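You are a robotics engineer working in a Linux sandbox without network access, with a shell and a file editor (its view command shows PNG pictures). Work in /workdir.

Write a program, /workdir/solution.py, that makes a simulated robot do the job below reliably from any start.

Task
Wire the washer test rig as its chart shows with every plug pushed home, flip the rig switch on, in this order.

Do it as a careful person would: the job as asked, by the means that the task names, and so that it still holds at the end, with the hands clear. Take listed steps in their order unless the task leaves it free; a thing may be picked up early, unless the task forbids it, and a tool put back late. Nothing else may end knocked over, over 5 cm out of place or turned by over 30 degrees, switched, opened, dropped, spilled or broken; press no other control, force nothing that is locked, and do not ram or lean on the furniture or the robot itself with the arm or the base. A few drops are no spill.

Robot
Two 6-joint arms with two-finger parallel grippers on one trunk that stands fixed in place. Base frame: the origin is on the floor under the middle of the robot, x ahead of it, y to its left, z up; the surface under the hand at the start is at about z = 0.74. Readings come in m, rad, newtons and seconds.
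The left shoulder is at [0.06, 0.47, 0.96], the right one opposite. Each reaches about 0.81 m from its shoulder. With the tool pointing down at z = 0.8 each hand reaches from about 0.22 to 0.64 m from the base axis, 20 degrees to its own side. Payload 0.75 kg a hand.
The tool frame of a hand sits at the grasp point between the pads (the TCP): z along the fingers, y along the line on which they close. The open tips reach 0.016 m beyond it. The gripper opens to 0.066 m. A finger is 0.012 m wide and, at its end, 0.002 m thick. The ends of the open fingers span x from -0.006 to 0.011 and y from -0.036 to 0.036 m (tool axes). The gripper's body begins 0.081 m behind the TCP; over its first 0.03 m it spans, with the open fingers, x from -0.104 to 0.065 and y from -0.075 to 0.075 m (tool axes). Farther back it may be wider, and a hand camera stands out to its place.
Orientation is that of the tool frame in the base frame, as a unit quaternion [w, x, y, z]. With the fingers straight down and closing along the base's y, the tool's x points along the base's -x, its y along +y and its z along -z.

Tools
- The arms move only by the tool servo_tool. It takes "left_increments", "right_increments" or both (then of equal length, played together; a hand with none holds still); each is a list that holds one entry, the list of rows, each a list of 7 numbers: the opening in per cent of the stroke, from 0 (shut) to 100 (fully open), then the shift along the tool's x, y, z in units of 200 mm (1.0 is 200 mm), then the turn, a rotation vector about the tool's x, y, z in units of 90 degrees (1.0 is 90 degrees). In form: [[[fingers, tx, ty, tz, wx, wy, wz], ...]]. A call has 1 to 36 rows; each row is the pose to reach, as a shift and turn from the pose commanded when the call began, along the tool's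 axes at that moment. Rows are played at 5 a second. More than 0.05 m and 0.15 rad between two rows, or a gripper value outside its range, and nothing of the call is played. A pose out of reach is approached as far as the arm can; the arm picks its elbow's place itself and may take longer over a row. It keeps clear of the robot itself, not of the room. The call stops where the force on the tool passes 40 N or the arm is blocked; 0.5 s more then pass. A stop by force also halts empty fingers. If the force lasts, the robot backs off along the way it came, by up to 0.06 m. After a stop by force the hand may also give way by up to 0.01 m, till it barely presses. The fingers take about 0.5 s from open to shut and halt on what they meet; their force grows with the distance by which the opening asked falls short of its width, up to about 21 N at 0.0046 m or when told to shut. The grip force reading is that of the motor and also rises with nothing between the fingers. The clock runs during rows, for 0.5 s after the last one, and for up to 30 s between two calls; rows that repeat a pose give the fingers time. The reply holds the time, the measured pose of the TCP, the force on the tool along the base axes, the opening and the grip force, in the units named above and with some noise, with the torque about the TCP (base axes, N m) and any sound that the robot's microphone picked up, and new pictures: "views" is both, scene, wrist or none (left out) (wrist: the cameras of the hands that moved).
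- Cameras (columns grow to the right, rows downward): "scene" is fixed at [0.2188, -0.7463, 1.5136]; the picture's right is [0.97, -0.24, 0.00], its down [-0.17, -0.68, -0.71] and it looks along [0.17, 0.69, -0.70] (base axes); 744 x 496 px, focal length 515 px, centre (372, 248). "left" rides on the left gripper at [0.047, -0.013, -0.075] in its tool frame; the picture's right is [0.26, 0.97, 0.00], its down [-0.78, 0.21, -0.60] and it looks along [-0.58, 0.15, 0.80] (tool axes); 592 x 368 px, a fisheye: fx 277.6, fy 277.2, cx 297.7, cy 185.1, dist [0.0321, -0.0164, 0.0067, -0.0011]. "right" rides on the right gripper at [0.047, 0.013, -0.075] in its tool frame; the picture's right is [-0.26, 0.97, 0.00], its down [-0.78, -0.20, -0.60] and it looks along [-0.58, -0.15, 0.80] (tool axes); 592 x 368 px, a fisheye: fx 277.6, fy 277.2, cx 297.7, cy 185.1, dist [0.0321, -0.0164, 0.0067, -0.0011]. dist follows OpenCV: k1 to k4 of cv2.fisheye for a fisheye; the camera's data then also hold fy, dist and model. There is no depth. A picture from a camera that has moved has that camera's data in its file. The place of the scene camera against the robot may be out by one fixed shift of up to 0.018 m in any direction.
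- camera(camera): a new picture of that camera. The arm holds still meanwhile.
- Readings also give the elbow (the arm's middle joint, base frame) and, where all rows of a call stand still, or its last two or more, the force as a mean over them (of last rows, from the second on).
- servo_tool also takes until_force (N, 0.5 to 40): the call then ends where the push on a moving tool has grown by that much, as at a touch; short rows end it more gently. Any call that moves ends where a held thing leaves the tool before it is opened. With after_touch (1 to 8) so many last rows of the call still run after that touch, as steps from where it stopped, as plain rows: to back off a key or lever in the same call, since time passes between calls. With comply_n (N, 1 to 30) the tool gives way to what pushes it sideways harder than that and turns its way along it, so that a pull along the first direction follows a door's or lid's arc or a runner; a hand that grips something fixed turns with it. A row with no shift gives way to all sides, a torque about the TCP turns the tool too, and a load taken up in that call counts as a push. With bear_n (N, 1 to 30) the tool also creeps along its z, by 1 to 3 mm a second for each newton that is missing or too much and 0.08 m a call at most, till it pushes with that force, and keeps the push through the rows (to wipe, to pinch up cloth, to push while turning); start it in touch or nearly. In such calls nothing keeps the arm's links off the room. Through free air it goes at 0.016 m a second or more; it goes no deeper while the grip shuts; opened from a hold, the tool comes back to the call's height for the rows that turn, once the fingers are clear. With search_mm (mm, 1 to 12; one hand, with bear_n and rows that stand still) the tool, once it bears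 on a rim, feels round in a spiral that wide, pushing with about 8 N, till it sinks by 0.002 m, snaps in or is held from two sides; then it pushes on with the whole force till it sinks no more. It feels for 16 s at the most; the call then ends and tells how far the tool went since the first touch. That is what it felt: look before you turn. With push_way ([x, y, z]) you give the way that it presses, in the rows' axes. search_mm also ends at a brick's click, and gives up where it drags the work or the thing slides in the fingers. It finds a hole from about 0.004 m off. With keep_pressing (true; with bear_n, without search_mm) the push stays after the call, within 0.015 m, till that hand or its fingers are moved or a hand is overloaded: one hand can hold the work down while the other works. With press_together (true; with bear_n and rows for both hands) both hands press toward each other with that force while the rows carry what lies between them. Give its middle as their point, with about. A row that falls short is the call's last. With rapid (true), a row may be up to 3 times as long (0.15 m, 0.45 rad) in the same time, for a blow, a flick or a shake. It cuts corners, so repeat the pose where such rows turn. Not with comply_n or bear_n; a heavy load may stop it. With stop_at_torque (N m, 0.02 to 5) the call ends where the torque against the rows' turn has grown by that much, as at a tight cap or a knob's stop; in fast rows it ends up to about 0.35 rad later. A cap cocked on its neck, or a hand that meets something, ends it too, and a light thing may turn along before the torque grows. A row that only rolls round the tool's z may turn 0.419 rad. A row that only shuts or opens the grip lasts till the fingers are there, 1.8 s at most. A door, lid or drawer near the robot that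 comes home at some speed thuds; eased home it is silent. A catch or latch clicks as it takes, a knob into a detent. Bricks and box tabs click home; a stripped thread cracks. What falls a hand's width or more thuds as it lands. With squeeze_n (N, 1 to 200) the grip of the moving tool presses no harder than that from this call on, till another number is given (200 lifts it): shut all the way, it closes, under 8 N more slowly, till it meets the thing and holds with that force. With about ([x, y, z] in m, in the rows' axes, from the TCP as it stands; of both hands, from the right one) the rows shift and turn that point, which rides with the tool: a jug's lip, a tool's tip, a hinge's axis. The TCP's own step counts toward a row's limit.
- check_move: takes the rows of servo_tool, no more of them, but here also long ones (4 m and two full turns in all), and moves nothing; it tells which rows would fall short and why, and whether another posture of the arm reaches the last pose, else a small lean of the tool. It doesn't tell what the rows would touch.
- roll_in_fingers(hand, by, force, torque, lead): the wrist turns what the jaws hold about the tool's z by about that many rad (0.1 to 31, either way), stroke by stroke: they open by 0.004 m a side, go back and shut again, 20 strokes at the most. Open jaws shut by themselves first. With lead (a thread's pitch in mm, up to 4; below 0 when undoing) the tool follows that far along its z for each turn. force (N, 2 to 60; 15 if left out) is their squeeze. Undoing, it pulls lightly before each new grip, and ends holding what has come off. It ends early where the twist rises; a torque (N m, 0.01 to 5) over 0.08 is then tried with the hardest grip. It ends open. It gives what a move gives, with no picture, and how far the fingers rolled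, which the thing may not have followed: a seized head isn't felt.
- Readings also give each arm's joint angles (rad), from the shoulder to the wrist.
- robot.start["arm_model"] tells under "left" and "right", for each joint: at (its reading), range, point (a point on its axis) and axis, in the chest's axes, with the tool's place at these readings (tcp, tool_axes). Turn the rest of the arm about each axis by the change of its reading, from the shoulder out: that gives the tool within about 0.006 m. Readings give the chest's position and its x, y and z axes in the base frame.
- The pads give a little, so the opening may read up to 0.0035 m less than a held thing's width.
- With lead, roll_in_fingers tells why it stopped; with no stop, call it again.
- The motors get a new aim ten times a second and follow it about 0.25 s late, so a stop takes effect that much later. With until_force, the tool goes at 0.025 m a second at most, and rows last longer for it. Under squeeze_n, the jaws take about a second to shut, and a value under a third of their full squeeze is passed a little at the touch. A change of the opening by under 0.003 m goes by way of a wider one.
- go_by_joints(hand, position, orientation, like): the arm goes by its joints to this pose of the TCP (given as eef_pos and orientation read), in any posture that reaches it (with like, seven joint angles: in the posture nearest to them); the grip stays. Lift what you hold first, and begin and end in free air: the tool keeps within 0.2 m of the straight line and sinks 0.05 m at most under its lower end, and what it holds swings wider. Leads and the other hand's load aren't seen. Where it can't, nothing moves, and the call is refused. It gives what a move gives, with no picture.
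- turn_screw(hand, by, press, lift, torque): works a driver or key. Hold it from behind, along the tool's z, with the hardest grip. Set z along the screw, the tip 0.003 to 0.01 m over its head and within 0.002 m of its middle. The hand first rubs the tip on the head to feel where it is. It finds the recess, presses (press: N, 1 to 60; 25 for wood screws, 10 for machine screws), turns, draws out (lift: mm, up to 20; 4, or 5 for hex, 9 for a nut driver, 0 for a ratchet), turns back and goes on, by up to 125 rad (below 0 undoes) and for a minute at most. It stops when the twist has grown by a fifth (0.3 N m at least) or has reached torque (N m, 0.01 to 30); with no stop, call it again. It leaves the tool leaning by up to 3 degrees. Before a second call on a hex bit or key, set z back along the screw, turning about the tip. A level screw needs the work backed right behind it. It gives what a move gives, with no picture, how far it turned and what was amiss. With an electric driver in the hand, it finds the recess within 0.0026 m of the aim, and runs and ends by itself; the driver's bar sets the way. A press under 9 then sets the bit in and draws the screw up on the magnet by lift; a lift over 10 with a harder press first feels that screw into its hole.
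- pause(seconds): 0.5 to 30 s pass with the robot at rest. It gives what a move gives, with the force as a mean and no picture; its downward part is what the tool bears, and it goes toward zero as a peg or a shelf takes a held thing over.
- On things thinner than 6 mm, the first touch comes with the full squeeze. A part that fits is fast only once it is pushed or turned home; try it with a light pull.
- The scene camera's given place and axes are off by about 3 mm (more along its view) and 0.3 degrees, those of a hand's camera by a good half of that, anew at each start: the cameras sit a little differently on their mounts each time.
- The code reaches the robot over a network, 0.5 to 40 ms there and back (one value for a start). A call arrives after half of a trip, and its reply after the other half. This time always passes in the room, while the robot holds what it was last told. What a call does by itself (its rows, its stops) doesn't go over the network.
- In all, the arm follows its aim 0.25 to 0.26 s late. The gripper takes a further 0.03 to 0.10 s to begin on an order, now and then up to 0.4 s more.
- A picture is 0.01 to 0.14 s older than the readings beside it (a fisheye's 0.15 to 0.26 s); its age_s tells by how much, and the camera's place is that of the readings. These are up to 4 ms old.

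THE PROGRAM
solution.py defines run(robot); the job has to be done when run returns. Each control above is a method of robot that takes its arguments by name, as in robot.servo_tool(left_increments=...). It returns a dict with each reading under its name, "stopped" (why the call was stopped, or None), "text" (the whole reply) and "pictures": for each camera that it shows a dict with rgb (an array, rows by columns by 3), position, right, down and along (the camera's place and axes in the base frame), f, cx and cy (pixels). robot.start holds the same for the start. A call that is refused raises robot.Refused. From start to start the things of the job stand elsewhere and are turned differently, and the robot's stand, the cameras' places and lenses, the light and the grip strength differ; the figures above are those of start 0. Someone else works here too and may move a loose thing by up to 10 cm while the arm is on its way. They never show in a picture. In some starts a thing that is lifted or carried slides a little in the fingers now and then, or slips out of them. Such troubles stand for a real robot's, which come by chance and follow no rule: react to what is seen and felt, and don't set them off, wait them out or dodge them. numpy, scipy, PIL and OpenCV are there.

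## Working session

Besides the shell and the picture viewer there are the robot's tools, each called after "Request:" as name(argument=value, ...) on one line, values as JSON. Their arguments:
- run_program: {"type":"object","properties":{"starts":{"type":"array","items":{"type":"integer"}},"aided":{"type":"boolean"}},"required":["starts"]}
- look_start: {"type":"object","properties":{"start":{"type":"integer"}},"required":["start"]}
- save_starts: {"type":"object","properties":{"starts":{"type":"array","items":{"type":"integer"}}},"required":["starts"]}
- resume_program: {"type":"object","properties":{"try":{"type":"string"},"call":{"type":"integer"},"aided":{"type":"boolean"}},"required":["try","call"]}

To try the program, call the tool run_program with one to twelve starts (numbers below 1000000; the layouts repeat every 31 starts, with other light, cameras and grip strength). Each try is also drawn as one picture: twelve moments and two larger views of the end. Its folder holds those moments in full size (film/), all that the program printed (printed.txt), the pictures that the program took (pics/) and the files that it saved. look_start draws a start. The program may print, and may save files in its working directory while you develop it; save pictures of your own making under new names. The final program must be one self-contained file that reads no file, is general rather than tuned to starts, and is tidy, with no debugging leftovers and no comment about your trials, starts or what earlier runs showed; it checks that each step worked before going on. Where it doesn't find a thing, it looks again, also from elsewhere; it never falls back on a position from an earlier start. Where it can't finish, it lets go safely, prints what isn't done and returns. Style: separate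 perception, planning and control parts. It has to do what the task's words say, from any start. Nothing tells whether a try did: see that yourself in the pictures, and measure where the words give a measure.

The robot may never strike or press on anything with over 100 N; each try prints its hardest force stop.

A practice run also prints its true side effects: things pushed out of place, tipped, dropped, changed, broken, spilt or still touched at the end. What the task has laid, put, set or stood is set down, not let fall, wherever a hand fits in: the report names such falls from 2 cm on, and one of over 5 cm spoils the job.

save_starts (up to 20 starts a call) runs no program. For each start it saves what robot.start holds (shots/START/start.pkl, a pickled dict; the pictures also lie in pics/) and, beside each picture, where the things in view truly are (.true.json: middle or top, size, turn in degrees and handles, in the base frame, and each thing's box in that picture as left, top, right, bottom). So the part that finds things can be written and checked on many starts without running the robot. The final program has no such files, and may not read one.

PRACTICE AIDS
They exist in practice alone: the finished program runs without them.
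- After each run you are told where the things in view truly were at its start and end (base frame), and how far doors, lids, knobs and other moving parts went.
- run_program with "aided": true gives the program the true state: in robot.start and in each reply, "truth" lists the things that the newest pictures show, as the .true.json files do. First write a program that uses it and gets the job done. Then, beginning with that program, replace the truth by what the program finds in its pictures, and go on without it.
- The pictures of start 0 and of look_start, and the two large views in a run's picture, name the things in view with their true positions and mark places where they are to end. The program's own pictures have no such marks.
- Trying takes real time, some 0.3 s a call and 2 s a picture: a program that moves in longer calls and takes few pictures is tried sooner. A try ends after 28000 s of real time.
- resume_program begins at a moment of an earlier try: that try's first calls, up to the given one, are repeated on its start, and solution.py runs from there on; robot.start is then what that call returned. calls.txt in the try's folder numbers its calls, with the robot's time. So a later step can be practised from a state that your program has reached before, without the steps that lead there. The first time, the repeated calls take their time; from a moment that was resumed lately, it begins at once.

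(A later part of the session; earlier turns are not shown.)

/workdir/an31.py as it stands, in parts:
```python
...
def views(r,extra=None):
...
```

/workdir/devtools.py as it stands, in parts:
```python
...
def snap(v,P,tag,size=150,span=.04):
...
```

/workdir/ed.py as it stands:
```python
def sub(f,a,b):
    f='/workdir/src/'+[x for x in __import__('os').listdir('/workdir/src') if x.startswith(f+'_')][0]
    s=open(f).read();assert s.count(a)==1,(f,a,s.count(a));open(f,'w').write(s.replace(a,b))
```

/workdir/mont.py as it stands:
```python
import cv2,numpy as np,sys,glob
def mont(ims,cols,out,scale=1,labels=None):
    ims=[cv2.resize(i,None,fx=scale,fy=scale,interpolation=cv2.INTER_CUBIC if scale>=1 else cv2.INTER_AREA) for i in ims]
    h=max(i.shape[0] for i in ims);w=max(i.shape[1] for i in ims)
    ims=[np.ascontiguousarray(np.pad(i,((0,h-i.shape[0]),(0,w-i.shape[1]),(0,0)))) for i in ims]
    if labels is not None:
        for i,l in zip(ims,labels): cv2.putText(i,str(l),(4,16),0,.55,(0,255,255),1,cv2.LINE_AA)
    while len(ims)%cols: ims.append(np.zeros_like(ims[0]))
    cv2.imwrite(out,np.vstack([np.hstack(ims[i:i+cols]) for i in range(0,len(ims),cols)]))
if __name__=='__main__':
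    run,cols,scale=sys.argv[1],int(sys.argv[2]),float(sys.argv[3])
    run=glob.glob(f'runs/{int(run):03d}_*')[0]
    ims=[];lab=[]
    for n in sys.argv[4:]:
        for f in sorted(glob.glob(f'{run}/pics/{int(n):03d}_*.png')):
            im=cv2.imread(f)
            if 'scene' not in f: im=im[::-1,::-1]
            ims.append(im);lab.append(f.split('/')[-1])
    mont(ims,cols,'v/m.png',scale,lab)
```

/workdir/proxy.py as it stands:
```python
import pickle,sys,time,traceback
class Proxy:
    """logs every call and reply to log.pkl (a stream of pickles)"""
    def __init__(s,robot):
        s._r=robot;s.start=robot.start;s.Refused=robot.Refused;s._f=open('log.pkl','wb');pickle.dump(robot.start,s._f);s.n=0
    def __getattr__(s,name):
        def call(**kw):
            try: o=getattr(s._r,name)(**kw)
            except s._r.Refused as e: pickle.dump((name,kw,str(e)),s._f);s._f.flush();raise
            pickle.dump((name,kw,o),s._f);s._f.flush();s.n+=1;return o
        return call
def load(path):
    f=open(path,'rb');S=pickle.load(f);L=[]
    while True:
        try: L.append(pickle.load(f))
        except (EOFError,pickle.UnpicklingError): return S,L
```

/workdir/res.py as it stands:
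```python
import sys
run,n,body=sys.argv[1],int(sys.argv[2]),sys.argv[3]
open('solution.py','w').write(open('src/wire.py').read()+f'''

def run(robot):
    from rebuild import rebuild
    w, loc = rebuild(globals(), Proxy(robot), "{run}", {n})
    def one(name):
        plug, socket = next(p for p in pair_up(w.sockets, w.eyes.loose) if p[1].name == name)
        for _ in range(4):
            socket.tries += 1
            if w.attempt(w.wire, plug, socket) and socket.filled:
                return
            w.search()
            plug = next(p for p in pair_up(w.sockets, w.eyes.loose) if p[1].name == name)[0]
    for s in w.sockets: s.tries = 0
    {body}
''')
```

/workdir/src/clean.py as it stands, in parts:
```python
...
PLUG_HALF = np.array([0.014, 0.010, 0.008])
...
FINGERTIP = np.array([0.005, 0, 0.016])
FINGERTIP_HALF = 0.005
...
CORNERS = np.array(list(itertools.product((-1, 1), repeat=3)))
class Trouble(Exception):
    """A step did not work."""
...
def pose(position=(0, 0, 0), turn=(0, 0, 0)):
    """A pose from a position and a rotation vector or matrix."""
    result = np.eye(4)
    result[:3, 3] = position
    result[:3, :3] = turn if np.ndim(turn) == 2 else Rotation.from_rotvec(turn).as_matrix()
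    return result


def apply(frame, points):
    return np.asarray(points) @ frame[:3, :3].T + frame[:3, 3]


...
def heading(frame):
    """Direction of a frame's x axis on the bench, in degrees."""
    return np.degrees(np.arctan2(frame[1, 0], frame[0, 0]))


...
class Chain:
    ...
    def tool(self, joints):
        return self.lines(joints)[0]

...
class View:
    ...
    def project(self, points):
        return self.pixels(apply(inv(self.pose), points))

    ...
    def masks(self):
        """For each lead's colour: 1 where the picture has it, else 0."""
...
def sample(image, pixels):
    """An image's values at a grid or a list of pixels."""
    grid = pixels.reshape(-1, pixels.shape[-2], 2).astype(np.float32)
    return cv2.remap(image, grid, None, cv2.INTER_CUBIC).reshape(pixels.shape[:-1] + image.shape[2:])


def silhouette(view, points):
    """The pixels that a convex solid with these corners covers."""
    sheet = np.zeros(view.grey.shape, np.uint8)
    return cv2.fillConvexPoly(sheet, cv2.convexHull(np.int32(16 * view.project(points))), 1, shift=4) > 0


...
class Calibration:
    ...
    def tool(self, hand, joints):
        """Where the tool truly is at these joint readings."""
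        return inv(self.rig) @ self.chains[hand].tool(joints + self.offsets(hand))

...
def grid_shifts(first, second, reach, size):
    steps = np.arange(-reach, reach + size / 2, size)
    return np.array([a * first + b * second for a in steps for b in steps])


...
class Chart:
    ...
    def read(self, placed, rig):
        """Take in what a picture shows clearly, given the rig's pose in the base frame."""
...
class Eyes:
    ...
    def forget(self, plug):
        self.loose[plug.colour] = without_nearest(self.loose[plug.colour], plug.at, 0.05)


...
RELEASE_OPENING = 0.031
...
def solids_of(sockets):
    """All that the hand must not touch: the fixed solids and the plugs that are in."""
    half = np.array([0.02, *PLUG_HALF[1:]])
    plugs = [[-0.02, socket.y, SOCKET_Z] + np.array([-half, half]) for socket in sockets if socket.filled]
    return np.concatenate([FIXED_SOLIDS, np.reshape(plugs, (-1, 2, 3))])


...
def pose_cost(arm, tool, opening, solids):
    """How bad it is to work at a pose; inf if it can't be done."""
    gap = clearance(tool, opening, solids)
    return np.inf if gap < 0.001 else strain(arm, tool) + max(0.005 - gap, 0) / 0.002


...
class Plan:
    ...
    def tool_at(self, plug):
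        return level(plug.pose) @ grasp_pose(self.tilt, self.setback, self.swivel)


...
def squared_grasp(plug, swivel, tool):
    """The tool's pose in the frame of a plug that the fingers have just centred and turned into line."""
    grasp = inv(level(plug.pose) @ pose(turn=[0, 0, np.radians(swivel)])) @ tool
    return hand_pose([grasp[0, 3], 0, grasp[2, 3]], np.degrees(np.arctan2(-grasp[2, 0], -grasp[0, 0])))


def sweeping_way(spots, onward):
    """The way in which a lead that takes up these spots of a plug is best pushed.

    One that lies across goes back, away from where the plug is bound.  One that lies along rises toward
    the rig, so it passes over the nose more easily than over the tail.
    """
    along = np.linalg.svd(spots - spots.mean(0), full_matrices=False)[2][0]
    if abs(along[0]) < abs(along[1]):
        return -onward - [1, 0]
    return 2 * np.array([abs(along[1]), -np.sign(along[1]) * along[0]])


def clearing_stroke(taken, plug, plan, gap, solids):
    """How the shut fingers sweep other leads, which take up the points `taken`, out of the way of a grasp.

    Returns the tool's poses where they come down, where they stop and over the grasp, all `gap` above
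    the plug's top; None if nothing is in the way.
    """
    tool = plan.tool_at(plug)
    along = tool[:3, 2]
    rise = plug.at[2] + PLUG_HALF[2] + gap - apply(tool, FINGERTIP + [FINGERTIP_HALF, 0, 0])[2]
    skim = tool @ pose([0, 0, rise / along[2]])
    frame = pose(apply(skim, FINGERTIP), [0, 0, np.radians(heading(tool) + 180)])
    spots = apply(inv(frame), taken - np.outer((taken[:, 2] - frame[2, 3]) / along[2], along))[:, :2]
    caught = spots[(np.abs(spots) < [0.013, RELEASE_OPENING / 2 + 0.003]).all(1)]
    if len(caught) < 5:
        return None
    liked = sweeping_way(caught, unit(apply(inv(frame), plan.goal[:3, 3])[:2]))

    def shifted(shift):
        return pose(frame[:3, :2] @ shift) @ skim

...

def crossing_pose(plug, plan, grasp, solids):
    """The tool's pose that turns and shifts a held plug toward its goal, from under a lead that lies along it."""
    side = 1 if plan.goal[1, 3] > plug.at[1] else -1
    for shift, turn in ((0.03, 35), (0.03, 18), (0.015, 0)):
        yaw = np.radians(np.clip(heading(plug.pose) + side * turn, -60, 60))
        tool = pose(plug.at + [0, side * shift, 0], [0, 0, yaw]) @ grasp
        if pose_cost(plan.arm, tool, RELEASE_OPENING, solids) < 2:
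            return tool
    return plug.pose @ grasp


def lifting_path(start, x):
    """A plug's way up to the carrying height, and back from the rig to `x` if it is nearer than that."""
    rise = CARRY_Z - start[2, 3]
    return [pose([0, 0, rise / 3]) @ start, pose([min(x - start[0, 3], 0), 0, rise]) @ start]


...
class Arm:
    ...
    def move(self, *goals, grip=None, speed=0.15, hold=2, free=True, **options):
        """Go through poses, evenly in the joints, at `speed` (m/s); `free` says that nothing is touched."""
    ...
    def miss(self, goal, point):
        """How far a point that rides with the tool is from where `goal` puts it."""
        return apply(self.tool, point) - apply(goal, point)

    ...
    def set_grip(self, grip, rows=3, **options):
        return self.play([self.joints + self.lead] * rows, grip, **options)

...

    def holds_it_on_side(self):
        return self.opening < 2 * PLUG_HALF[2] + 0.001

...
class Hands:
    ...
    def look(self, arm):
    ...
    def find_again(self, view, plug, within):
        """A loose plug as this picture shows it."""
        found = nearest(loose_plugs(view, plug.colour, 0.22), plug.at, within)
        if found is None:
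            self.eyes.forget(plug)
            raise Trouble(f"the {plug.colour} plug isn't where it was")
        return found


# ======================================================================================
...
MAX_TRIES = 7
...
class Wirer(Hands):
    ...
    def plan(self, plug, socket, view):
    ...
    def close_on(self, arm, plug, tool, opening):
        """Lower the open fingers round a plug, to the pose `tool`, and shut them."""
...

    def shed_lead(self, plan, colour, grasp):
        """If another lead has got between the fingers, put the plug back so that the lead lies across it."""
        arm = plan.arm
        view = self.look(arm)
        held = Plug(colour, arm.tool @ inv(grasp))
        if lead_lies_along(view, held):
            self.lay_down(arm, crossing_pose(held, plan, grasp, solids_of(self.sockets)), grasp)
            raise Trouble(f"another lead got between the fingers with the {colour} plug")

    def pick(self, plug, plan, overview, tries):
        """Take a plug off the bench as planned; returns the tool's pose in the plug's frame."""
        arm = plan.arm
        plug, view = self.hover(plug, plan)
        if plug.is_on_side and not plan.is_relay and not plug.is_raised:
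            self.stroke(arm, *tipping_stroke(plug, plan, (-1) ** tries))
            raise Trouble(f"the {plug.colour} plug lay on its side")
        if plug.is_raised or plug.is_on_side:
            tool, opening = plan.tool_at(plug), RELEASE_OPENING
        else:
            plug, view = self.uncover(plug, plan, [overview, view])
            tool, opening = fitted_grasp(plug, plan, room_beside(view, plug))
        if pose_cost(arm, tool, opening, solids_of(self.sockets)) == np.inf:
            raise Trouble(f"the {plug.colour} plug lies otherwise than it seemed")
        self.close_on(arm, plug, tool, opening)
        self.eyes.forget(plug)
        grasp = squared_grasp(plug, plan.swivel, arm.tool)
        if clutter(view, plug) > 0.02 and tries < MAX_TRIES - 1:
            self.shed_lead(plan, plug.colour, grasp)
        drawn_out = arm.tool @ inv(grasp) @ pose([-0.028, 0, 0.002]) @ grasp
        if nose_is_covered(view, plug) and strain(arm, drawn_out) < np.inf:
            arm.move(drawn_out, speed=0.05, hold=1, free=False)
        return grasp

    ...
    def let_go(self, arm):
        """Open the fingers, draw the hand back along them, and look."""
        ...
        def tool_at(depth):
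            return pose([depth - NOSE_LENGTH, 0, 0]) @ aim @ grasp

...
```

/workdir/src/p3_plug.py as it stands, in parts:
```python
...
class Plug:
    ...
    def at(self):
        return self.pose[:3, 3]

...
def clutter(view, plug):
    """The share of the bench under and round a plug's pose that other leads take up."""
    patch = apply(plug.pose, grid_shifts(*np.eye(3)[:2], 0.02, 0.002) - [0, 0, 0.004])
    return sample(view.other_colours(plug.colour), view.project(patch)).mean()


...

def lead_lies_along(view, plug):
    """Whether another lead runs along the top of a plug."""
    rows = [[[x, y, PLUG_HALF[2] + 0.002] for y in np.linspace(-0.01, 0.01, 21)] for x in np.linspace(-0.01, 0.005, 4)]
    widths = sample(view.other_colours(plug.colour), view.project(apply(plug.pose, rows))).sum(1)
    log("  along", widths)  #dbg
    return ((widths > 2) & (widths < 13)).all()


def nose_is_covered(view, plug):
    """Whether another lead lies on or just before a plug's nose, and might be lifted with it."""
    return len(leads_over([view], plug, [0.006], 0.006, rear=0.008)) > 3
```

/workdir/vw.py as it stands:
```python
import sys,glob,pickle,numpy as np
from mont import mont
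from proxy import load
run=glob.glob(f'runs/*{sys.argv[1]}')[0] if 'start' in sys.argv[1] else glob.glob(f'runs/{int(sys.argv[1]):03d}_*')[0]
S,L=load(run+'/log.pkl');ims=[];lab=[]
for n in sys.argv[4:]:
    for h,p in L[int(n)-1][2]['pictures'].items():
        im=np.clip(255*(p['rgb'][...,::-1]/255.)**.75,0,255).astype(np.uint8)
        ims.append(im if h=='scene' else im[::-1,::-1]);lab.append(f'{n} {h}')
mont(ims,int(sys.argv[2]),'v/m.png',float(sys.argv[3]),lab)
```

View /workdir/v/m.png

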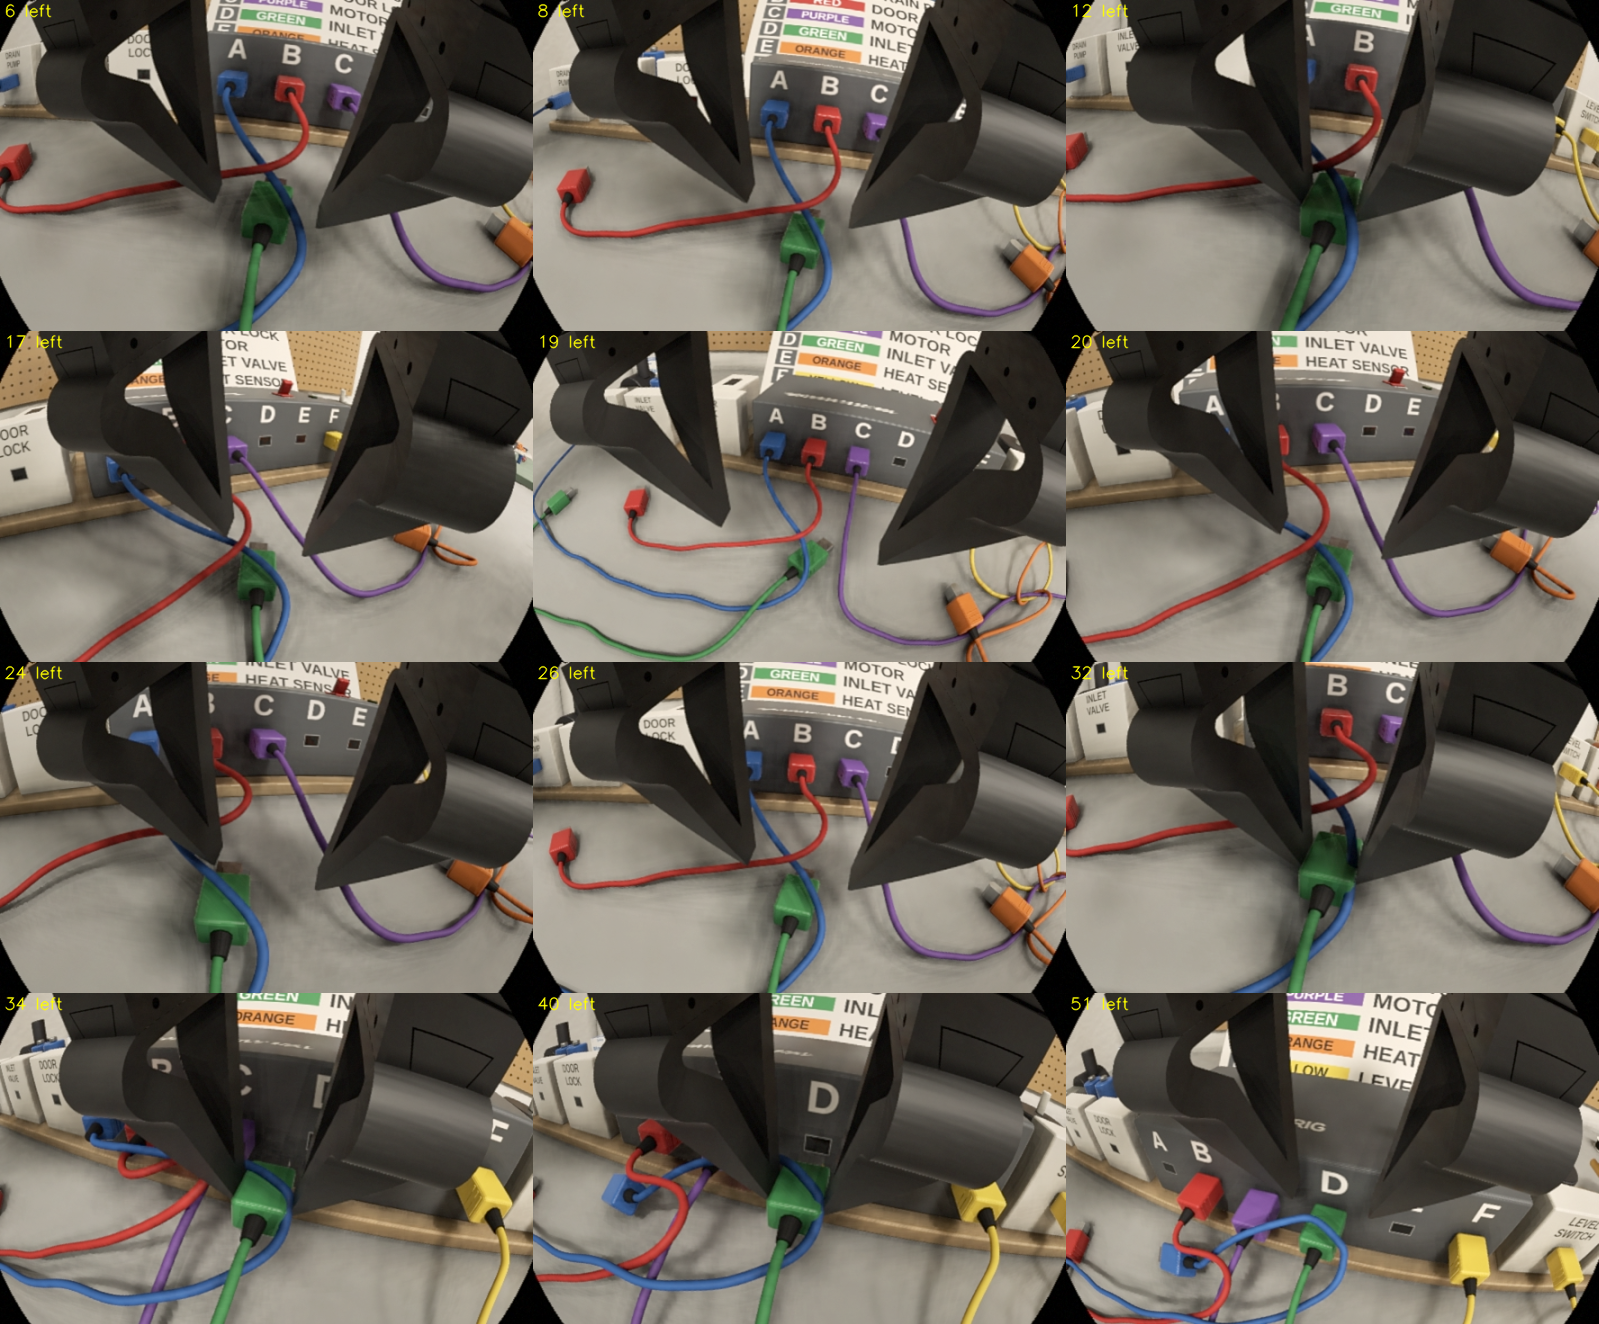

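```bash
cd /workdir; for d in runs/020_* runs/026_* runs/027_*; do s=${d##*start}; echo "$s L$((s%31)) cost $(grep -m1 'order cost' $d/log.txt | awk '{print $NF}') strokes $(grep -c 'stroke \[' $d/log.txt) moved $(grep -c 'stroke moved' $d/log.txt) drawn $(grep -c 'drawn' $d/log.txt) trouble $(grep -c TROUBLE $d/log.txt) pop $(grep -c 'pop' $d/log.txt) tight $(grep -E 'room \[ ?[1-4]\. |room .* [1-4]\.\]' $d/log.txt | wc -l)"; done | sort -k2.2n; grep "order cost" runs/027_start150/log.txt | head -12
```

```text
101 L8 cost 1.3 strokes 4 moved 0 drawn 0 trouble 1 pop 0 tight 2
103 L10 cost 1.4 strokes 3 moved 0 drawn 0 trouble 1 pop 0 tight 2
104 L11 cost 3.2 strokes 6 moved 0 drawn 3 trouble 0 pop 0 tight 1
106 L13 cost 1.2 strokes 1 moved 0 drawn 1 trouble 0 pop 0 tight 1
107 L14 cost 1.2 strokes 0 moved 0 drawn 1 trouble 0 pop 0 tight 1
120 L27 cost 0.367 strokes 3 moved 1 drawn 2 trouble 1 pop 0 tight 1
121 L28 cost 0.232 strokes 2 moved 1 drawn 2 trouble 0 pop 0 tight 2
122 L29 cost 1.5 strokes 4 moved 1 drawn 1 trouble 2 pop 0 tight 4
123 L30 cost 0.390 strokes 0 moved 0 drawn 0 trouble 0 pop 0 tight 2
124 L0 cost 0.343 strokes 1 moved 0 drawn 1 trouble 0 pop 0 tight 0
125 L1 cost 0.586 strokes 0 moved 0 drawn 1 trouble 0 pop 0 tight 0
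126 L2 cost 0.746 strokes 1 moved 0 drawn 1 trouble 0 pop 0 tight 1
127 L3 cost 0.705 strokes 1 moved 0 drawn 0 trouble 0 pop 0 tight 2
128 L4 cost 0.670 strokes 0 moved 0 drawn 0 trouble 0 pop 0 tight 0
143 L19 cost 1.4 strokes 0 moved 0 drawn 1 trouble 0 pop 0 tight 2
144 L20 cost 0.376 strokes 4 moved 0 drawn 2 trouble 0 pop 0 tight 0
145 L21 cost 1.1 strokes 1 moved 0 drawn 0 trouble 1 pop 0 tight 2
146 L22 cost 1.1 strokes 1 moved 0 drawn 0 trouble 0 pop 0 tight 1
147 L23 cost 1.4 strokes 5 moved 1 drawn 0 trouble 0 pop 0 tight 3
148 L24 cost 0.366 strokes 2 moved 1 drawn 0 trouble 0 pop 0 tight 1
149 L25 cost 0.421 strokes 1 moved 1 drawn 1 trouble 0 pop 0 tight 1
150 L26 cost 0.953 strokes 4 moved 1 drawn 3 trouble 7 pop 1 tight 4
151 L27 cost 0.367 strokes 4 moved 1 drawn 1 trouble 0 pop 0 tight 3
152 L28 cost 0.249 strokes 0 moved 0 drawn 1 trouble 0 pop 0 tight 0
153 L29 cost 1.6 strokes 2 moved 0 drawn 0 trouble 0 pop 0 tight 2
154 L30 cost 0.400 strokes 0 moved 0 drawn 0 trouble 0 pop 0 tight 2
155 L0 cost 0.345 strokes 1 moved 0 drawn 1 trouble 0 pop 0 tight 1
156 L1 cost 0.597 strokes 0 moved 0 drawn 1 trouble 0 pop 0 tight 0
157 L2 cost 1.1 strokes 1 moved 0 drawn 1 trouble 0 pop 0 tight 0
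158 L3 cost 0.748 strokes 1 moved 0 drawn 0 trouble 0 pop 0 tight 2
96 L3 cost 0.727 strokes 1 moved 0 drawn 0 trouble 0 pop 0 tight 1
99 L6 cost 0.516 strokes 5 moved 0 drawn 0 trouble 1 pop 0 tight 2
  13   46   92 order cost 0.953
  27   72  128 order cost 1.6
  44  106  174 order cost 1.1
  57  128  206 order cost 0.919
  70  152  250 order cost 0.483
  81  181  292 order cost 2.0
  91  217  324 order cost 2.3
 105  240  349 order cost 2.3
 119  263  373 order cost 2.4
 136  290  401 order cost 4.5
 149  324  444 order cost 4.1
 164  354  472 order cost 4.2
```

```bash
cd /workdir; ls shots | head -50 | tr '\n' ' '; grep -l "next_pair\|lead_path" an*.py; cat an39.py
```

```text
0 1 10 11 12 13 14 15 16 17 18 19 2 20 21 22 23 24 25 26 27 28 29 3 30 4 5 6 7 8 9 # crops of the last look before each grasp and of the first held view, for picks that had strokes or were drawn out
import sys,glob,re,cv2,numpy as np
rows=[]
for d in sorted(sum([glob.glob(f'runs/{int(a):03d}_*') for a in sys.argv[1:]],[])):
    L=open(d+'/log.txt').read().splitlines();C=cv2.imread(d+'/crops.jpg');k=-1;ev=[]
    for l in L:
        w=l[15:].split()
        if not w: continue
        if w[0] in('seen','held','seated','inspect'): k+=1
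        if w[0]=='TROUBLE' and "isn't where" in l: k+=1
        if w[0]=='wire': ev.append(dict(name=' '.join(w[1:3]),seen=[],held=[],st=0,moved=0,drawn=0,n=l[:4].strip()))
        if not ev: continue
        e=ev[-1]
        if w[0]=='seen': e['seen'].append(k)
        if w[0]=='held': e['held'].append(k)
        if w[0]=='stroke': e['moved' if 'moved' in l else 'st']+=1
        if w[0]=='drawn': e['drawn']=1
    crop=lambda k:C[k//12*150:k//12*150+150,k%12*150:k%12*150+150]
    for e in ev:
        if e['st'] and e['held']:
            im=np.hstack([crop(e['seen'][1]),crop(e['seen'][-1]),crop(e['held'][0]),np.zeros((150,6,3),np.uint8)]).copy()
            cv2.putText(im,f"{d[5:].replace('_start','/')} s{e['st']} m{e['moved']} d{e['drawn']}",(2,145),0,.45,(255,255,0),1,cv2.LINE_AA)
            rows.append(cv2.resize(im,None,fx=.72,fy=.72,interpolation=cv2.INTER_AREA))
print(len(rows));rows+=[rows[0]*0]*(-len(rows)%5)
cv2.imwrite('v/m.png',np.vstack([np.hstack(rows[i:i+5]) for i in range(0,len(rows),5)]))
```

```bash
cd /workdir; python3 - <<'E'
from ed import sub
def cut(f,a,b,new):
    f='src/'+f;s=open(f).read();i=s.index(a);j=s.index(b,i);open(f,'w').write(s[:i]+new+s[j:])
cut('p3_plug.py','def lead_lies_along','def nose_is_covered','''def lead_on_top(view, plug):
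    """The colour of another lead that shows on a plug's top where the fingers hold it, or None."""
    top = silhouette(view, apply(plug.pose, CORNERS * [0.008, 0.011, 0.001] + [0.003, 0, PLUG_HALF[2]]))
    shares = {colour: mask[top].sum() for colour, mask in view.masks.items() if colour != plug.colour}
    log("  on top", max(shares.values()) / top.sum())  #dbg
    return max(shares, key=shares.get) if max(shares.values()) > 0.04 * top.sum() else None


''')
cut('p5_plan.py','def crossing_pose','def lifting_path','''def lead_shifting_path(pinch, plan, anchors, solids):
    """The tool's way that lifts a pinched lead aside: toward the nearest socket that holds it, else away from the goal.

    It also leads toward the rig, so that the lead stays slack.
    """
    y = pinch[1, 3]
    anchor = min(anchors, key=lambda socket: abs(socket.y - y), default=None)
    side = np.copysign(1, (anchor.y - y if anchor else 0) + np.copysign(0.015, y - plan.goal[1, 3]))
    shifts = [(0, 0, 0.012), (0.01, 0.02 * side, 0.014), (0.02, 0.04 * side, 0.006)]
    return [tool for tool in (pose(shift) @ pinch for shift in shifts)
            if pose_cost(plan.arm, tool, RELEASE_OPENING, solids) < np.inf]


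''')
sub('p5','''    tool = plan.tool_at(plug)
    along = tool[:3, 2]
    rise = plug.at[2] + PLUG_HALF[2] + gap - apply(tool, FINGERTIP + [FINGERTIP_HALF, 0, 0])[2]
    skim = tool @ pose([0, 0, rise / along[2]])
    frame = pose(apply(skim, FINGERTIP), [0, 0, np.radians(heading(tool) + 180)])
''','''    skim = skimming_pose(plan.tool_at(plug), plug, gap)
    along = skim[:3, 2]
    frame = pose(apply(skim, FINGERTIP), [0, 0, np.radians(heading(skim) + 180)])
''')
sub('p5','''def sweeping_way(spots, onward):''','''def skimming_pose(tool, plug, gap):
    """A pose of the tool, drawn back along the fingers until their tips are `gap` above a plug's top."""
    rise = plug.at[2] + PLUG_HALF[2] + gap - apply(tool, FINGERTIP + [FINGERTIP_HALF, 0, 0])[2]
    return tool @ pose([0, 0, rise / tool[2, 2]])


def sweeping_way(spots, onward):''')
cut('p7_job.py','    def shed_lead','    def pick(','''    def shed_lead(self, plug, plan):
        """If another lead may have got between the fingers with a plug, pinch just above the plug and lift it aside."""
        arm, gripping = plan.arm, plan.arm.tool
        view = self.look(arm)
        snap(view, plug.pose, "shed?")  #dbg
        if not (colour := lead_on_top(view, plug)):
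            return
        pinch = skimming_pose(gripping, plug, 0.0005)
        arm.set_grip(2 * PLUG_HALF[1] + 0.003)
        arm.move(pinch, speed=0.04, free=False)
        arm.set_grip(0)
        log("  pinch", colour, arm.opening * 1000, arm.miss(pinch, FINGERTIP) * 1000)  #dbg
        if not arm.holds_lead():
            arm.set_grip(RELEASE_OPENING)
            return self.close_on(arm, plug, gripping, RELEASE_OPENING)
        anchors = [socket for socket in self.sockets if socket.colour == colour and socket.filled]
        if path := lead_shifting_path(pinch, plan, anchors, solids_of(self.sockets)):
            arm.move(*path, speed=0.05, free=False)
        self.let_go(arm)
        raise Trouble(f"the {colour} lead had to be lifted off the {plug.colour} plug")

''')
sub('p7','''        self.eyes.forget(plug)
        grasp = squared_grasp(plug, plan.swivel, arm.tool)
        if clutter(view, plug) > 0.02 and tries < MAX_TRIES - 1:
            self.shed_lead(plan, plug.colour, grasp)
''','''        if clutter(view, plug) > 0.02 and tries < MAX_TRIES - 1:
            self.shed_lead(plug, plan)
        self.eyes.forget(plug)
        grasp = squared_grasp(plug, plan.swivel, arm.tool)
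''')
sub('p6','''    def holds_it_on_side(self):''','''    def holds_lead(self):
        return self.grip == 0 and 0.001 < self.opening < 0.01

    def holds_it_on_side(self):''')
E
sh build.sh; awk 'length>120' src/clean.py; python3 res.py 027_start150 164 'one("D")'
```

```text
(no output)
```

Request:
resume_program(try="027_start150", call=164)

```text
start 150: the program ran to its end; ended at 447 s after 39 calls; force stops 0; side effects: none; picture: runs/032_start150/film.png
truly, at the start (base frame, m): blue lead middle [0.322, 0.326, 0.743]; blue plug middle [0.465, 0.138, 0.748], turned -85.0 degrees; blue plug middle [0.431, 0.537, 0.748], turned -85.0 degrees; green lead middle [0.293, 0.324, 0.744]; green plug middle [0.388, 0.166, 0.748], turned -98.0 degrees; green plug middle [0.395, 0.456, 0.748], turned -97.0 degrees; red lead middle [0.37, 0.383, 0.743]; red plug middle [0.395, 0.286, 0.748], turned -116.0 degrees; red plug middle [0.475, 0.449, 0.748], turned -116.0 degrees; yellow lead middle [0.361, -0.118, 0.745]; yellow plug middle [0.443, -0.048, 0.748], turned -107.0 degrees; yellow plug middle [0.414, -0.221, 0.748], turned -104.0 degrees; orange lead middle [0.355, -0.149, 0.745]; orange plug middle [0.441, 0.006, 0.748], turned -82.0 degrees; orange plug middle [0.462, -0.281, 0.748], turned -81.0 degrees; purple lead middle [0.347, -0.128, 0.743]
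truly, at the end (base frame, m): blue lead middle [0.394, 0.329, 0.756]; blue plug middle [0.526, 0.211, 0.786], turned -92.0 degrees; blue plug middle [0.526, 0.495, 0.786], turned -90.0 degrees; green lead middle [0.385, 0.226, 0.755]; green plug middle [0.526, 0.078, 0.786], turned -90.0 degrees; green plug middle [0.391, 0.443, 0.748], turned -34.0 degrees; red lead middle [0.452, 0.117, 0.772]; red plug middle [0.526, 0.165, 0.786], turned -89.0 degrees; red plug middle [0.401, 0.19, 0.748], turned -23.0 degrees; yellow lead middle [0.451, -0.053, 0.763]; yellow plug middle [0.526, -0.01, 0.786], turned -90.0 degrees; yellow plug middle [0.525, -0.095, 0.786], turned -89.0 degrees; orange lead middle [0.423, -0.074, 0.761]; orange plug middle [0.401, 0.013, 0.75], turned -102.0 degrees; purple lead middle [0.418, -0.076, 0.756]; purple plug middle [0.525, 0.122, 0.786], turned -90.0 degrees
Setback: the fingers didn't get hold of the ORANGE plug.
Setback: the BLUE lead had to be lifted off the GREEN plug.
```

```bash
cd /workdir; cat > allv.sh <<'E'
# all pictures of a (resumed) try from the k-th on
cat runs/$1/log.txt | cut -c1-160; python3 vw.py $1 3 ${3:-0.75} $(python3 -c "
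from proxy import load
S,L=load('runs/$1/log.pkl');print(*[i+1 for i,l in enumerate(L) if l[2]['pictures']][${2:-0}:][:12])")
E
sh allv.sh 032_start150 3
```

```text
   0    0   62 wire GREEN D [-123.7   77.4    7.1] -13.4
   1  386   80   seen [-123.3   76.7    7.5] -10.4 fit 0.859 up 0.999 marks 11
   1  386   80   plan left 0.053 25 0 0 [-14. -22.  46.]
   2  388   83   seen [-123.9   76.5    8.6] -11.3 fit 0.942 up 0.999 marks 6
   2  388   83   liked [ 12. -16.]
   5  393   88   stroke [-132.3   90.4   19.7] [-124.5   68.5   19.7] [ 0.3 -0.5 -0.3] [-4.9  6.6  1.9]
   6  394   92   seen [-117.2   74.3    8.5] -9.2 fit 0.850 up 0.999 marks 5
   6  394   92   stroke moved the plug
   8  398   95   seen [-116.4   74.3    7.8] -8.6 fit 0.885 up 1.000 marks 5
   8  398   95   room [19.  1.]
   9  400   97    near [ 0.6  0.1 -0.1]
  10  401   99   down [ 0.4 -0.8  1.6] [-6.3  5.5  5.7]
  11  402  102   shut 18.9
  12  403  105   on top 0.182
  15  408  116   pinch BLUE 2.8 [ 0.3 -1.9 -0.5]
  19  414  134 TROUBLE the BLUE lead had to be lifted off the GREEN plug
  19  414  134 wire GREEN D [-101.1  125.     7.5] 14.6
  21  417  137   seen [-101.   124.9    7. ] 14.8 fit 0.939 up 1.000 marks 8
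  21  417  137   plan left 0.050 25 0 0 [-14. -22.  46.]
  22  420  140   seen [-101.7  124.9    7.8] 15.1 fit 0.948 up 1.000 marks 10
  22  420  140   liked [-13.    9.5]
  25  425  147   stroke [-90.5 121.7  18.9] [-116.3  121.6   18.9] [ 2.7 -2.3 -0.6] [ 7.1 -6.9 -5.3]
  26  426  152   seen [-101.7  124.9    7.8] 15.5 fit 0.860 up 1.000 marks 7
  26  426  152   room [1. 1.]
  27  429  156    near [ 2.2 -1.4 -1.1]
  28  430  158   down [-1.1  1.  -0. ] [-7.2  4.9  4. ]
  29  431  161   shut 18.9
  30  432  165   on top 0.000
  31  436  182   held 0.835 [ 0.2  0.   0.9 -1.   3.9  2.8] marks 7
  32  438  186    near [-0.8 -0.8 -0.5]
  33  439  191    feed [ 5.8 -1.3  0.3] [-14.1  11.8   3.8]
  34  440  193    push [ 7.1 -1.2  0.4] [-17.2  11.9   4.7] True False
  35  441  195    push [ 8.1 -1.5  0.6] [-22.1  15.    4. ] True False
  36  442  197    push [11.3 -1.3  0.5] [-15.9   7.7   3.2] True True
  39  447  201   seated D 0.950 [-0.3 -0.4  0.2  5.8 14.4 -1.4]
```

View /workdir/v/m.png

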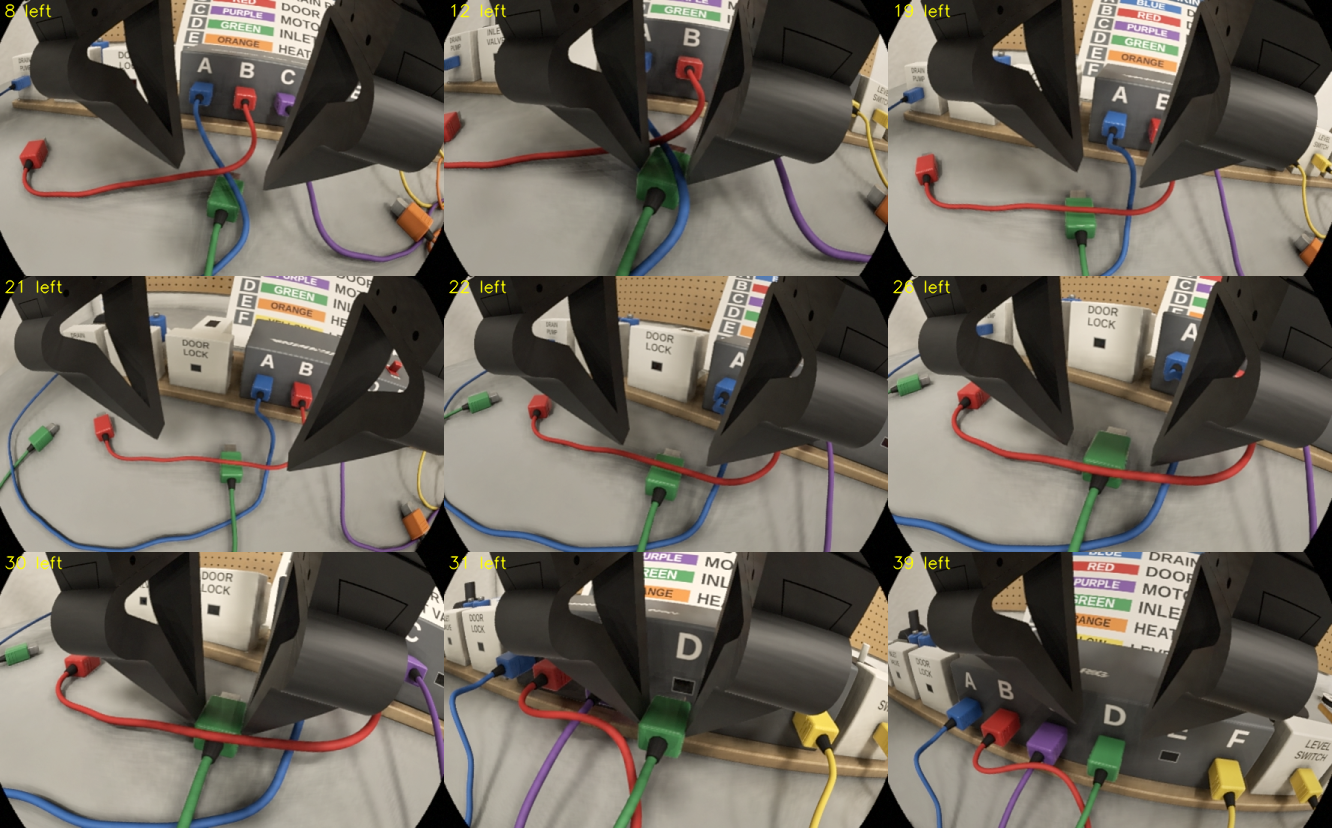

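```bash
cd /workdir; cat >> ed.py <<'E'

def cut(f,a,b,new):
    f='/workdir/src/'+[x for x in __import__('os').listdir('/workdir/src') if x.startswith(f+'_')][0]
    s=open(f).read();i=s.index(a);j=s.index(b,i);open(f,'w').write(s[:i]+new+s[j:])
E
python3 - <<'E'
from ed import sub,cut
cut('p5','def lead_shifting_path','def lifting_path','''def lead_shifting_path(arm, pinch, side, solids):
    """The tool's way that lifts a pinched lead to one side, and toward the rig so that it stays slack."""
    tools = [pose(shift) @ pinch for shift in ((0, 0, 0.01), (0.012, 0.014 * side, 0.012), (0.025, 0.03 * side, 0.006))]
    return [tool for tool in tools if pose_cost(arm, tool, RELEASE_OPENING, solids) < np.inf]


''')
sub('p3','''def nose_is_covered''','''def passing_side(view, plug, colour):
    """On which side of a plug's tail a lead passes: 1 on the left, -1 on the right."""
    patch = grid_shifts(*np.eye(3)[:2], 0.016, 0.001) * [0.5, 1, 1] + [-0.02, 0, 0.004]
    return np.copysign(1, sample(view.masks[colour], view.project(apply(plug.pose, patch))) @ patch[:, 1])


def nose_is_covered''')
sub('p7','''        anchors = [socket for socket in self.sockets if socket.colour == colour and socket.filled]
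        if path := lead_shifting_path(pinch, plan, anchors, solids_of(self.sockets)):''','''        if path := lead_shifting_path(arm, pinch, passing_side(view, plug, colour), solids_of(self.sockets)):''')
sub('p7','''    def shed_lead(self, plug, plan):''','''    def shed_lead(self, arm, plug):''')
sub('p7','''        arm, gripping = plan.arm, plan.arm.tool
        view = self.look(arm)
''','''        gripping, view = arm.tool, self.look(arm)
''')
sub('p7','self.shed_lead(plug, plan)','self.shed_lead(arm, plug)')
E
sh build.sh; awk 'length>120' src/clean.py; python3 res.py 027_start150 164 'one("D")'; grep -n "wire \|TROUBLE" runs/020_start101/log.txt | cut -c1-100
```

```text
7:  15   47   59 wire BLUE A [-68.2  23.4   7.4] -3.7
25:  33   82   89 wire YELLOW F [ -70.9 -156.2    7.5] -23.2
40:  47  108  112 wire YELLOW LEVEL SWITCH [-153.7 -324.6    8.1] -31.3
55:  60  132  136 wire PURPLE C [-80.4 -27.6   7.4] 3.6
72:  75  155  162 wire ORANGE E [-82.2 -72.7   8. ] 3.1
89:  91  179  187 wire ORANGE HEAT SENSOR [ -67.9 -363.5    7.8] 3.4
104: 104  200  209 wire GREEN D [-109.3   85.7    7.1] -1.6
126: 126  235  275 wire PURPLE MOTOR [ -55.4 -426.1    7.9] 0.255
142: 140  258  299 wire RED B [-95.8 135.2   8. ] -6.8
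160: 157  285  356 wire RED DOOR LOCK [-71.1 315.4   7.5] -8.9
176: 171  308  377 wire BLUE DRAIN PUMP [-87.5 378.7   7.2] 47.9
192: 186  332  408 wire GREEN INLET VALVE [-98.3 334.6   7.1] 36.5
201: 200  353  439 TROUBLE the GREEN plug isn't where it was
203: 202  358  442 wire GREEN INLET VALVE [-127.2  370.9    7.6] 60.4
```

Request:
resume_program(try="027_start150", call=164)

```text
start 150: the program ran to its end; ended at 440 s after 36 calls; force stops 0; side effects: none; picture: runs/033_start150/film.png
truly, at the start (base frame, m): blue lead middle [0.322, 0.326, 0.743]; blue plug middle [0.465, 0.138, 0.748], turned -85.0 degrees; blue plug middle [0.431, 0.537, 0.748], turned -85.0 degrees; green lead middle [0.293, 0.324, 0.744]; green plug middle [0.388, 0.166, 0.748], turned -98.0 degrees; green plug middle [0.395, 0.456, 0.748], turned -97.0 degrees; red lead middle [0.37, 0.383, 0.743]; red plug middle [0.395, 0.286, 0.748], turned -116.0 degrees; red plug middle [0.475, 0.449, 0.748], turned -116.0 degrees; yellow lead middle [0.361, -0.118, 0.745]; yellow plug middle [0.443, -0.048, 0.748], turned -107.0 degrees; yellow plug middle [0.414, -0.221, 0.748], turned -104.0 degrees; orange lead middle [0.355, -0.149, 0.745]; orange plug middle [0.441, 0.006, 0.748], turned -82.0 degrees; orange plug middle [0.462, -0.281, 0.748], turned -81.0 degrees; purple lead middle [0.347, -0.128, 0.743]
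truly, at the end (base frame, m): blue lead middle [0.39, 0.333, 0.755]; blue plug middle [0.526, 0.21, 0.786], turned -89.0 degrees; blue plug middle [0.526, 0.495, 0.786], turned -90.0 degrees; green lead middle [0.392, 0.236, 0.757]; green plug middle [0.526, 0.078, 0.786], turned -90.0 degrees; green plug middle [0.39, 0.452, 0.748], turned -35.0 degrees; red lead middle [0.43, 0.235, 0.761]; red plug middle [0.526, 0.166, 0.786], turned -90.0 degrees; red plug middle [0.436, 0.363, 0.748], turned -57.0 degrees; yellow lead middle [0.451, -0.053, 0.763]; yellow plug middle [0.526, -0.01, 0.786], turned -90.0 degrees; yellow plug middle [0.525, -0.095, 0.786], turned -89.0 degrees; orange lead middle [0.423, -0.074, 0.761]; orange plug middle [0.401, 0.013, 0.75], turned -111.0 degrees; purple lead middle [0.418, -0.076, 0.757]; purple plug middle [0.525, 0.122, 0.786], turned -90.0 degrees
Setback: the fingers didn't get hold of the ORANGE plug.
```

```bash
cd /workdir; sh allv.sh 033_start150 2; cp v/m.png v/m1.png;  python3 res.py 020_start101 104 'one("D")'
```

```text
   0    0   62 wire GREEN D [-123.7   77.4    7.1] -13.4
   1  386   78   seen [-123.3   76.7    7.5] -10.4 fit 0.859 up 0.999 marks 11
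   1  386   78   plan left 0.053 25 0 0 [-14. -22.  46.]
   2  388   81   seen [-123.4   76.5    8.2] -11.6 fit 0.961 up 0.999 marks 6
   2  388   81   liked [ 12. -16.]
   5  393   86   stroke [-131.8   90.5   19.3] [-123.8   68.6   19.3] [ 0.3 -1.3 -0.9] [-4.9  6.6  1.9]
   6  394   90   seen [-119.    75.2    8.6] -8.9 fit 0.810 up 0.999 marks 4
   6  394   90   liked [  8.5 -18.1]
   9  399   95   stroke [-125.7   79.3   18.2] [-120.1   66.3   18.2] [ 0.1 -0.  -0. ] [-5.6  8.1  3.2]
  10  401   98   seen [-118.9   78.2    7.9] -4.6 fit 0.873 up 1.000 marks 6
  10  401   98   liked [  6.5 -18.9]
  13  405  103   stroke [-122.7   78.5   16.5] [-118.5   69.4   16.5] [ 1.2 -1.   1.1] [-6.5  7.5  2.6]
  14  407  107   seen [-118.5   76.7    8.2] -3.9 fit 0.891 up 1.000 marks 6
  14  407  107   liked [  5.4 -19.2]
  17  412  113   stroke [-121.8   76.9   15.8] [-114.4   70.2   15.8] [ 0.4 -1.2  1.2] [-8.1  7.7  4.6]
  18  413  117   seen [-113.    82.4    8.1] -2.5 fit 0.858 up 1.000 marks 5
  18  413  117   stroke moved the plug
  20  416  120   seen [-112.6   82.2    8.4] -2.6 fit 0.858 up 1.000 marks 2
  20  416  120   room [19.  3.]
  21  418  121    near [-1.1  2.7 -1. ]
  23  421  124    near [-1.1  1.3 -1.9]
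  24  422  126   down [ 0.5 -0.8  1. ] [-5.9  5.7  3.9]
  25  423  130   shut 18.9
  26  424  132   on top 0.001
  26  424  132   drawn out
  28  429  144   held 0.836 [ 1.3 -0.1  0.6  4.9 19.6 13. ] marks 7
  29  430  146    near [-0.5 -0.1  0.4]
  30  432  150    feed [ 5.1 -1.5  0.6] [-14.1  12.2   4.5]
  31  433  153    push [ 7.5 -1.7  0.7] [-13.    6.5   6.6] True False
  32  434  154    push [ 8.  -1.7  0.8] [-20.1  12.3   7.3] True False
  33  435  156    push [11.7 -1.5  0.8] [-20.9  13.5   3. ] True True
  36  440  161   seated D 0.934 [-0.  -0.7  0.4 -7.2 19.5 -3.4]
```

View /workdir/v/m1.png

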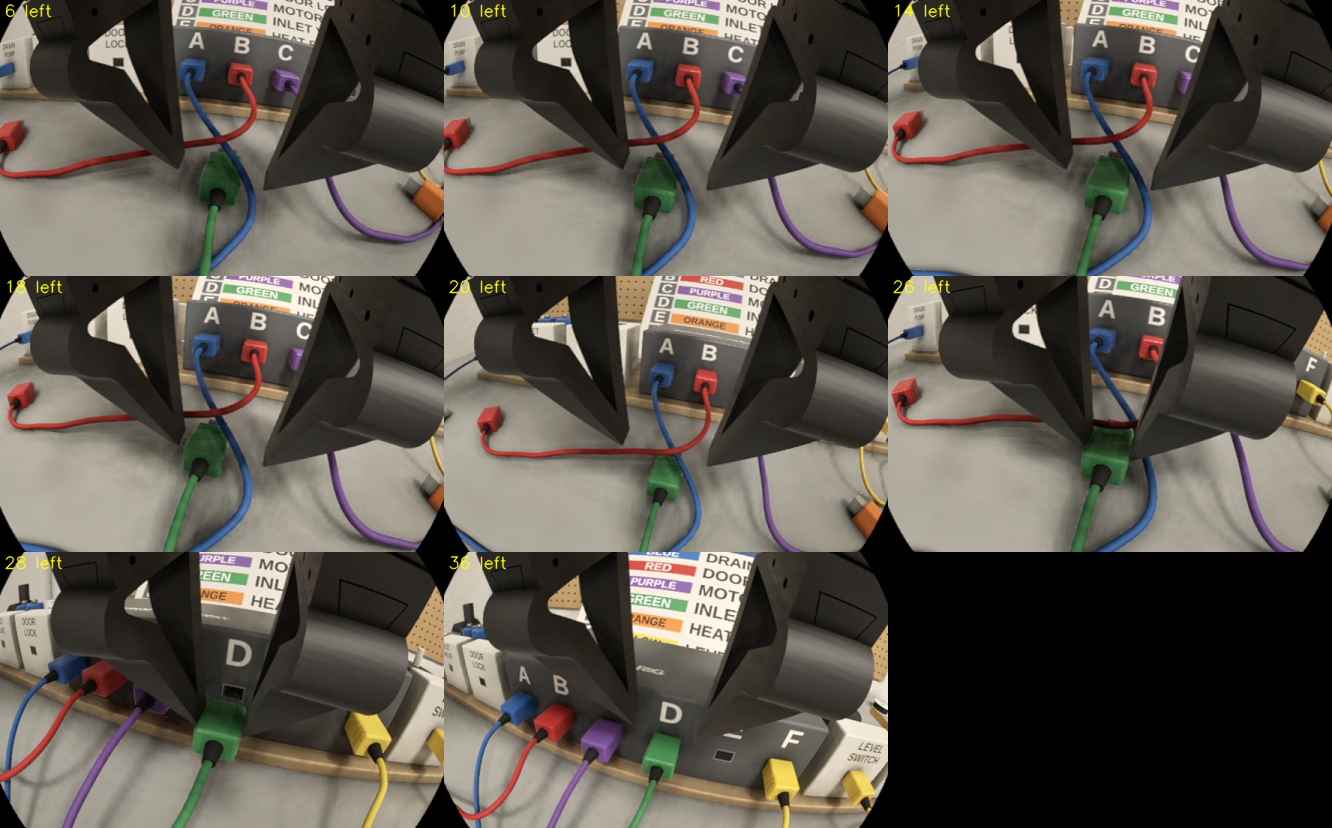

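```bash
cd /workdir; grep -n "wire " runs/020_start104/log.txt | cut -c1-80 | sed -n 6,10p; grep "wire GREEN D" runs/027_start149/log.txt; cat > nosweep.txt <<'E'
real=w.uncover
    def first(plug,plan,views):
        w.uncover=real
        return plug,views[-1]
    w.uncover=first
E
python3 res.py 027_start150 164 "$(cat nosweep.txt)
    one('D')"
```

```text
91:  98  186  195 wire BLUE A [-57.7  30.4   8.2] 9.0
108: 114  211  227 wire PURPLE C [-90.5 -44.8   7.9] 4.6
125: 131  242  257 wire ORANGE E [ -65.5 -104.5    7.6] -3.1
144: 150  271  296 wire ORANGE HEAT SENSOR [ -56.9 -394.9    7.9] 0.121
159: 163  292  329 wire GREEN D [-163.    71.6    7.1] 5.5
 147  264  385 wire GREEN D [-117.9   79.1    7.2] -7.5
```

Request:
resume_program(try="027_start150", call=164)

```text
start 150: the program ran to its end; ended at 436 s after 33 calls; force stops 0; side effects: none; picture: runs/034_start150/film.png
truly, at the start (base frame, m): blue lead middle [0.322, 0.326, 0.743]; blue plug middle [0.465, 0.138, 0.748], turned -85.0 degrees; blue plug middle [0.431, 0.537, 0.748], turned -85.0 degrees; green lead middle [0.293, 0.324, 0.744]; green plug middle [0.388, 0.166, 0.748], turned -98.0 degrees; green plug middle [0.395, 0.456, 0.748], turned -97.0 degrees; red lead middle [0.37, 0.383, 0.743]; red plug middle [0.395, 0.286, 0.748], turned -116.0 degrees; red plug middle [0.475, 0.449, 0.748], turned -116.0 degrees; yellow lead middle [0.361, -0.118, 0.745]; yellow plug middle [0.443, -0.048, 0.748], turned -107.0 degrees; yellow plug middle [0.414, -0.221, 0.748], turned -104.0 degrees; orange lead middle [0.355, -0.149, 0.745]; orange plug middle [0.441, 0.006, 0.748], turned -82.0 degrees; orange plug middle [0.462, -0.281, 0.748], turned -81.0 degrees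; purple lead middle [0.347, -0.128, 0.743]
truly, at the end (base frame, m): blue lead middle [0.396, 0.335, 0.756]; blue plug middle [0.526, 0.21, 0.786], turned -89.0 degrees; blue plug middle [0.526, 0.495, 0.786], turned -90.0 degrees; green lead middle [0.392, 0.237, 0.756]; green plug middle [0.525, 0.078, 0.786], turned -90.0 degrees; green plug middle [0.391, 0.454, 0.748], turned -34.0 degrees; red lead middle [0.435, 0.227, 0.761]; red plug middle [0.526, 0.166, 0.786], turned -90.0 degrees; red plug middle [0.438, 0.356, 0.748], turned -52.0 degrees; yellow lead middle [0.451, -0.053, 0.763]; yellow plug middle [0.526, -0.01, 0.786], turned -90.0 degrees; yellow plug middle [0.525, -0.095, 0.786], turned -89.0 degrees; orange lead middle [0.423, -0.074, 0.761]; orange plug middle [0.401, 0.013, 0.75], turned -110.0 degrees; purple lead middle [0.418, -0.076, 0.757]; purple plug middle [0.525, 0.122, 0.786], turned -90.0 degrees
Setback: the fingers didn't get hold of the ORANGE plug.
Setback: the BLUE lead had to be lifted off the GREEN plug.
```

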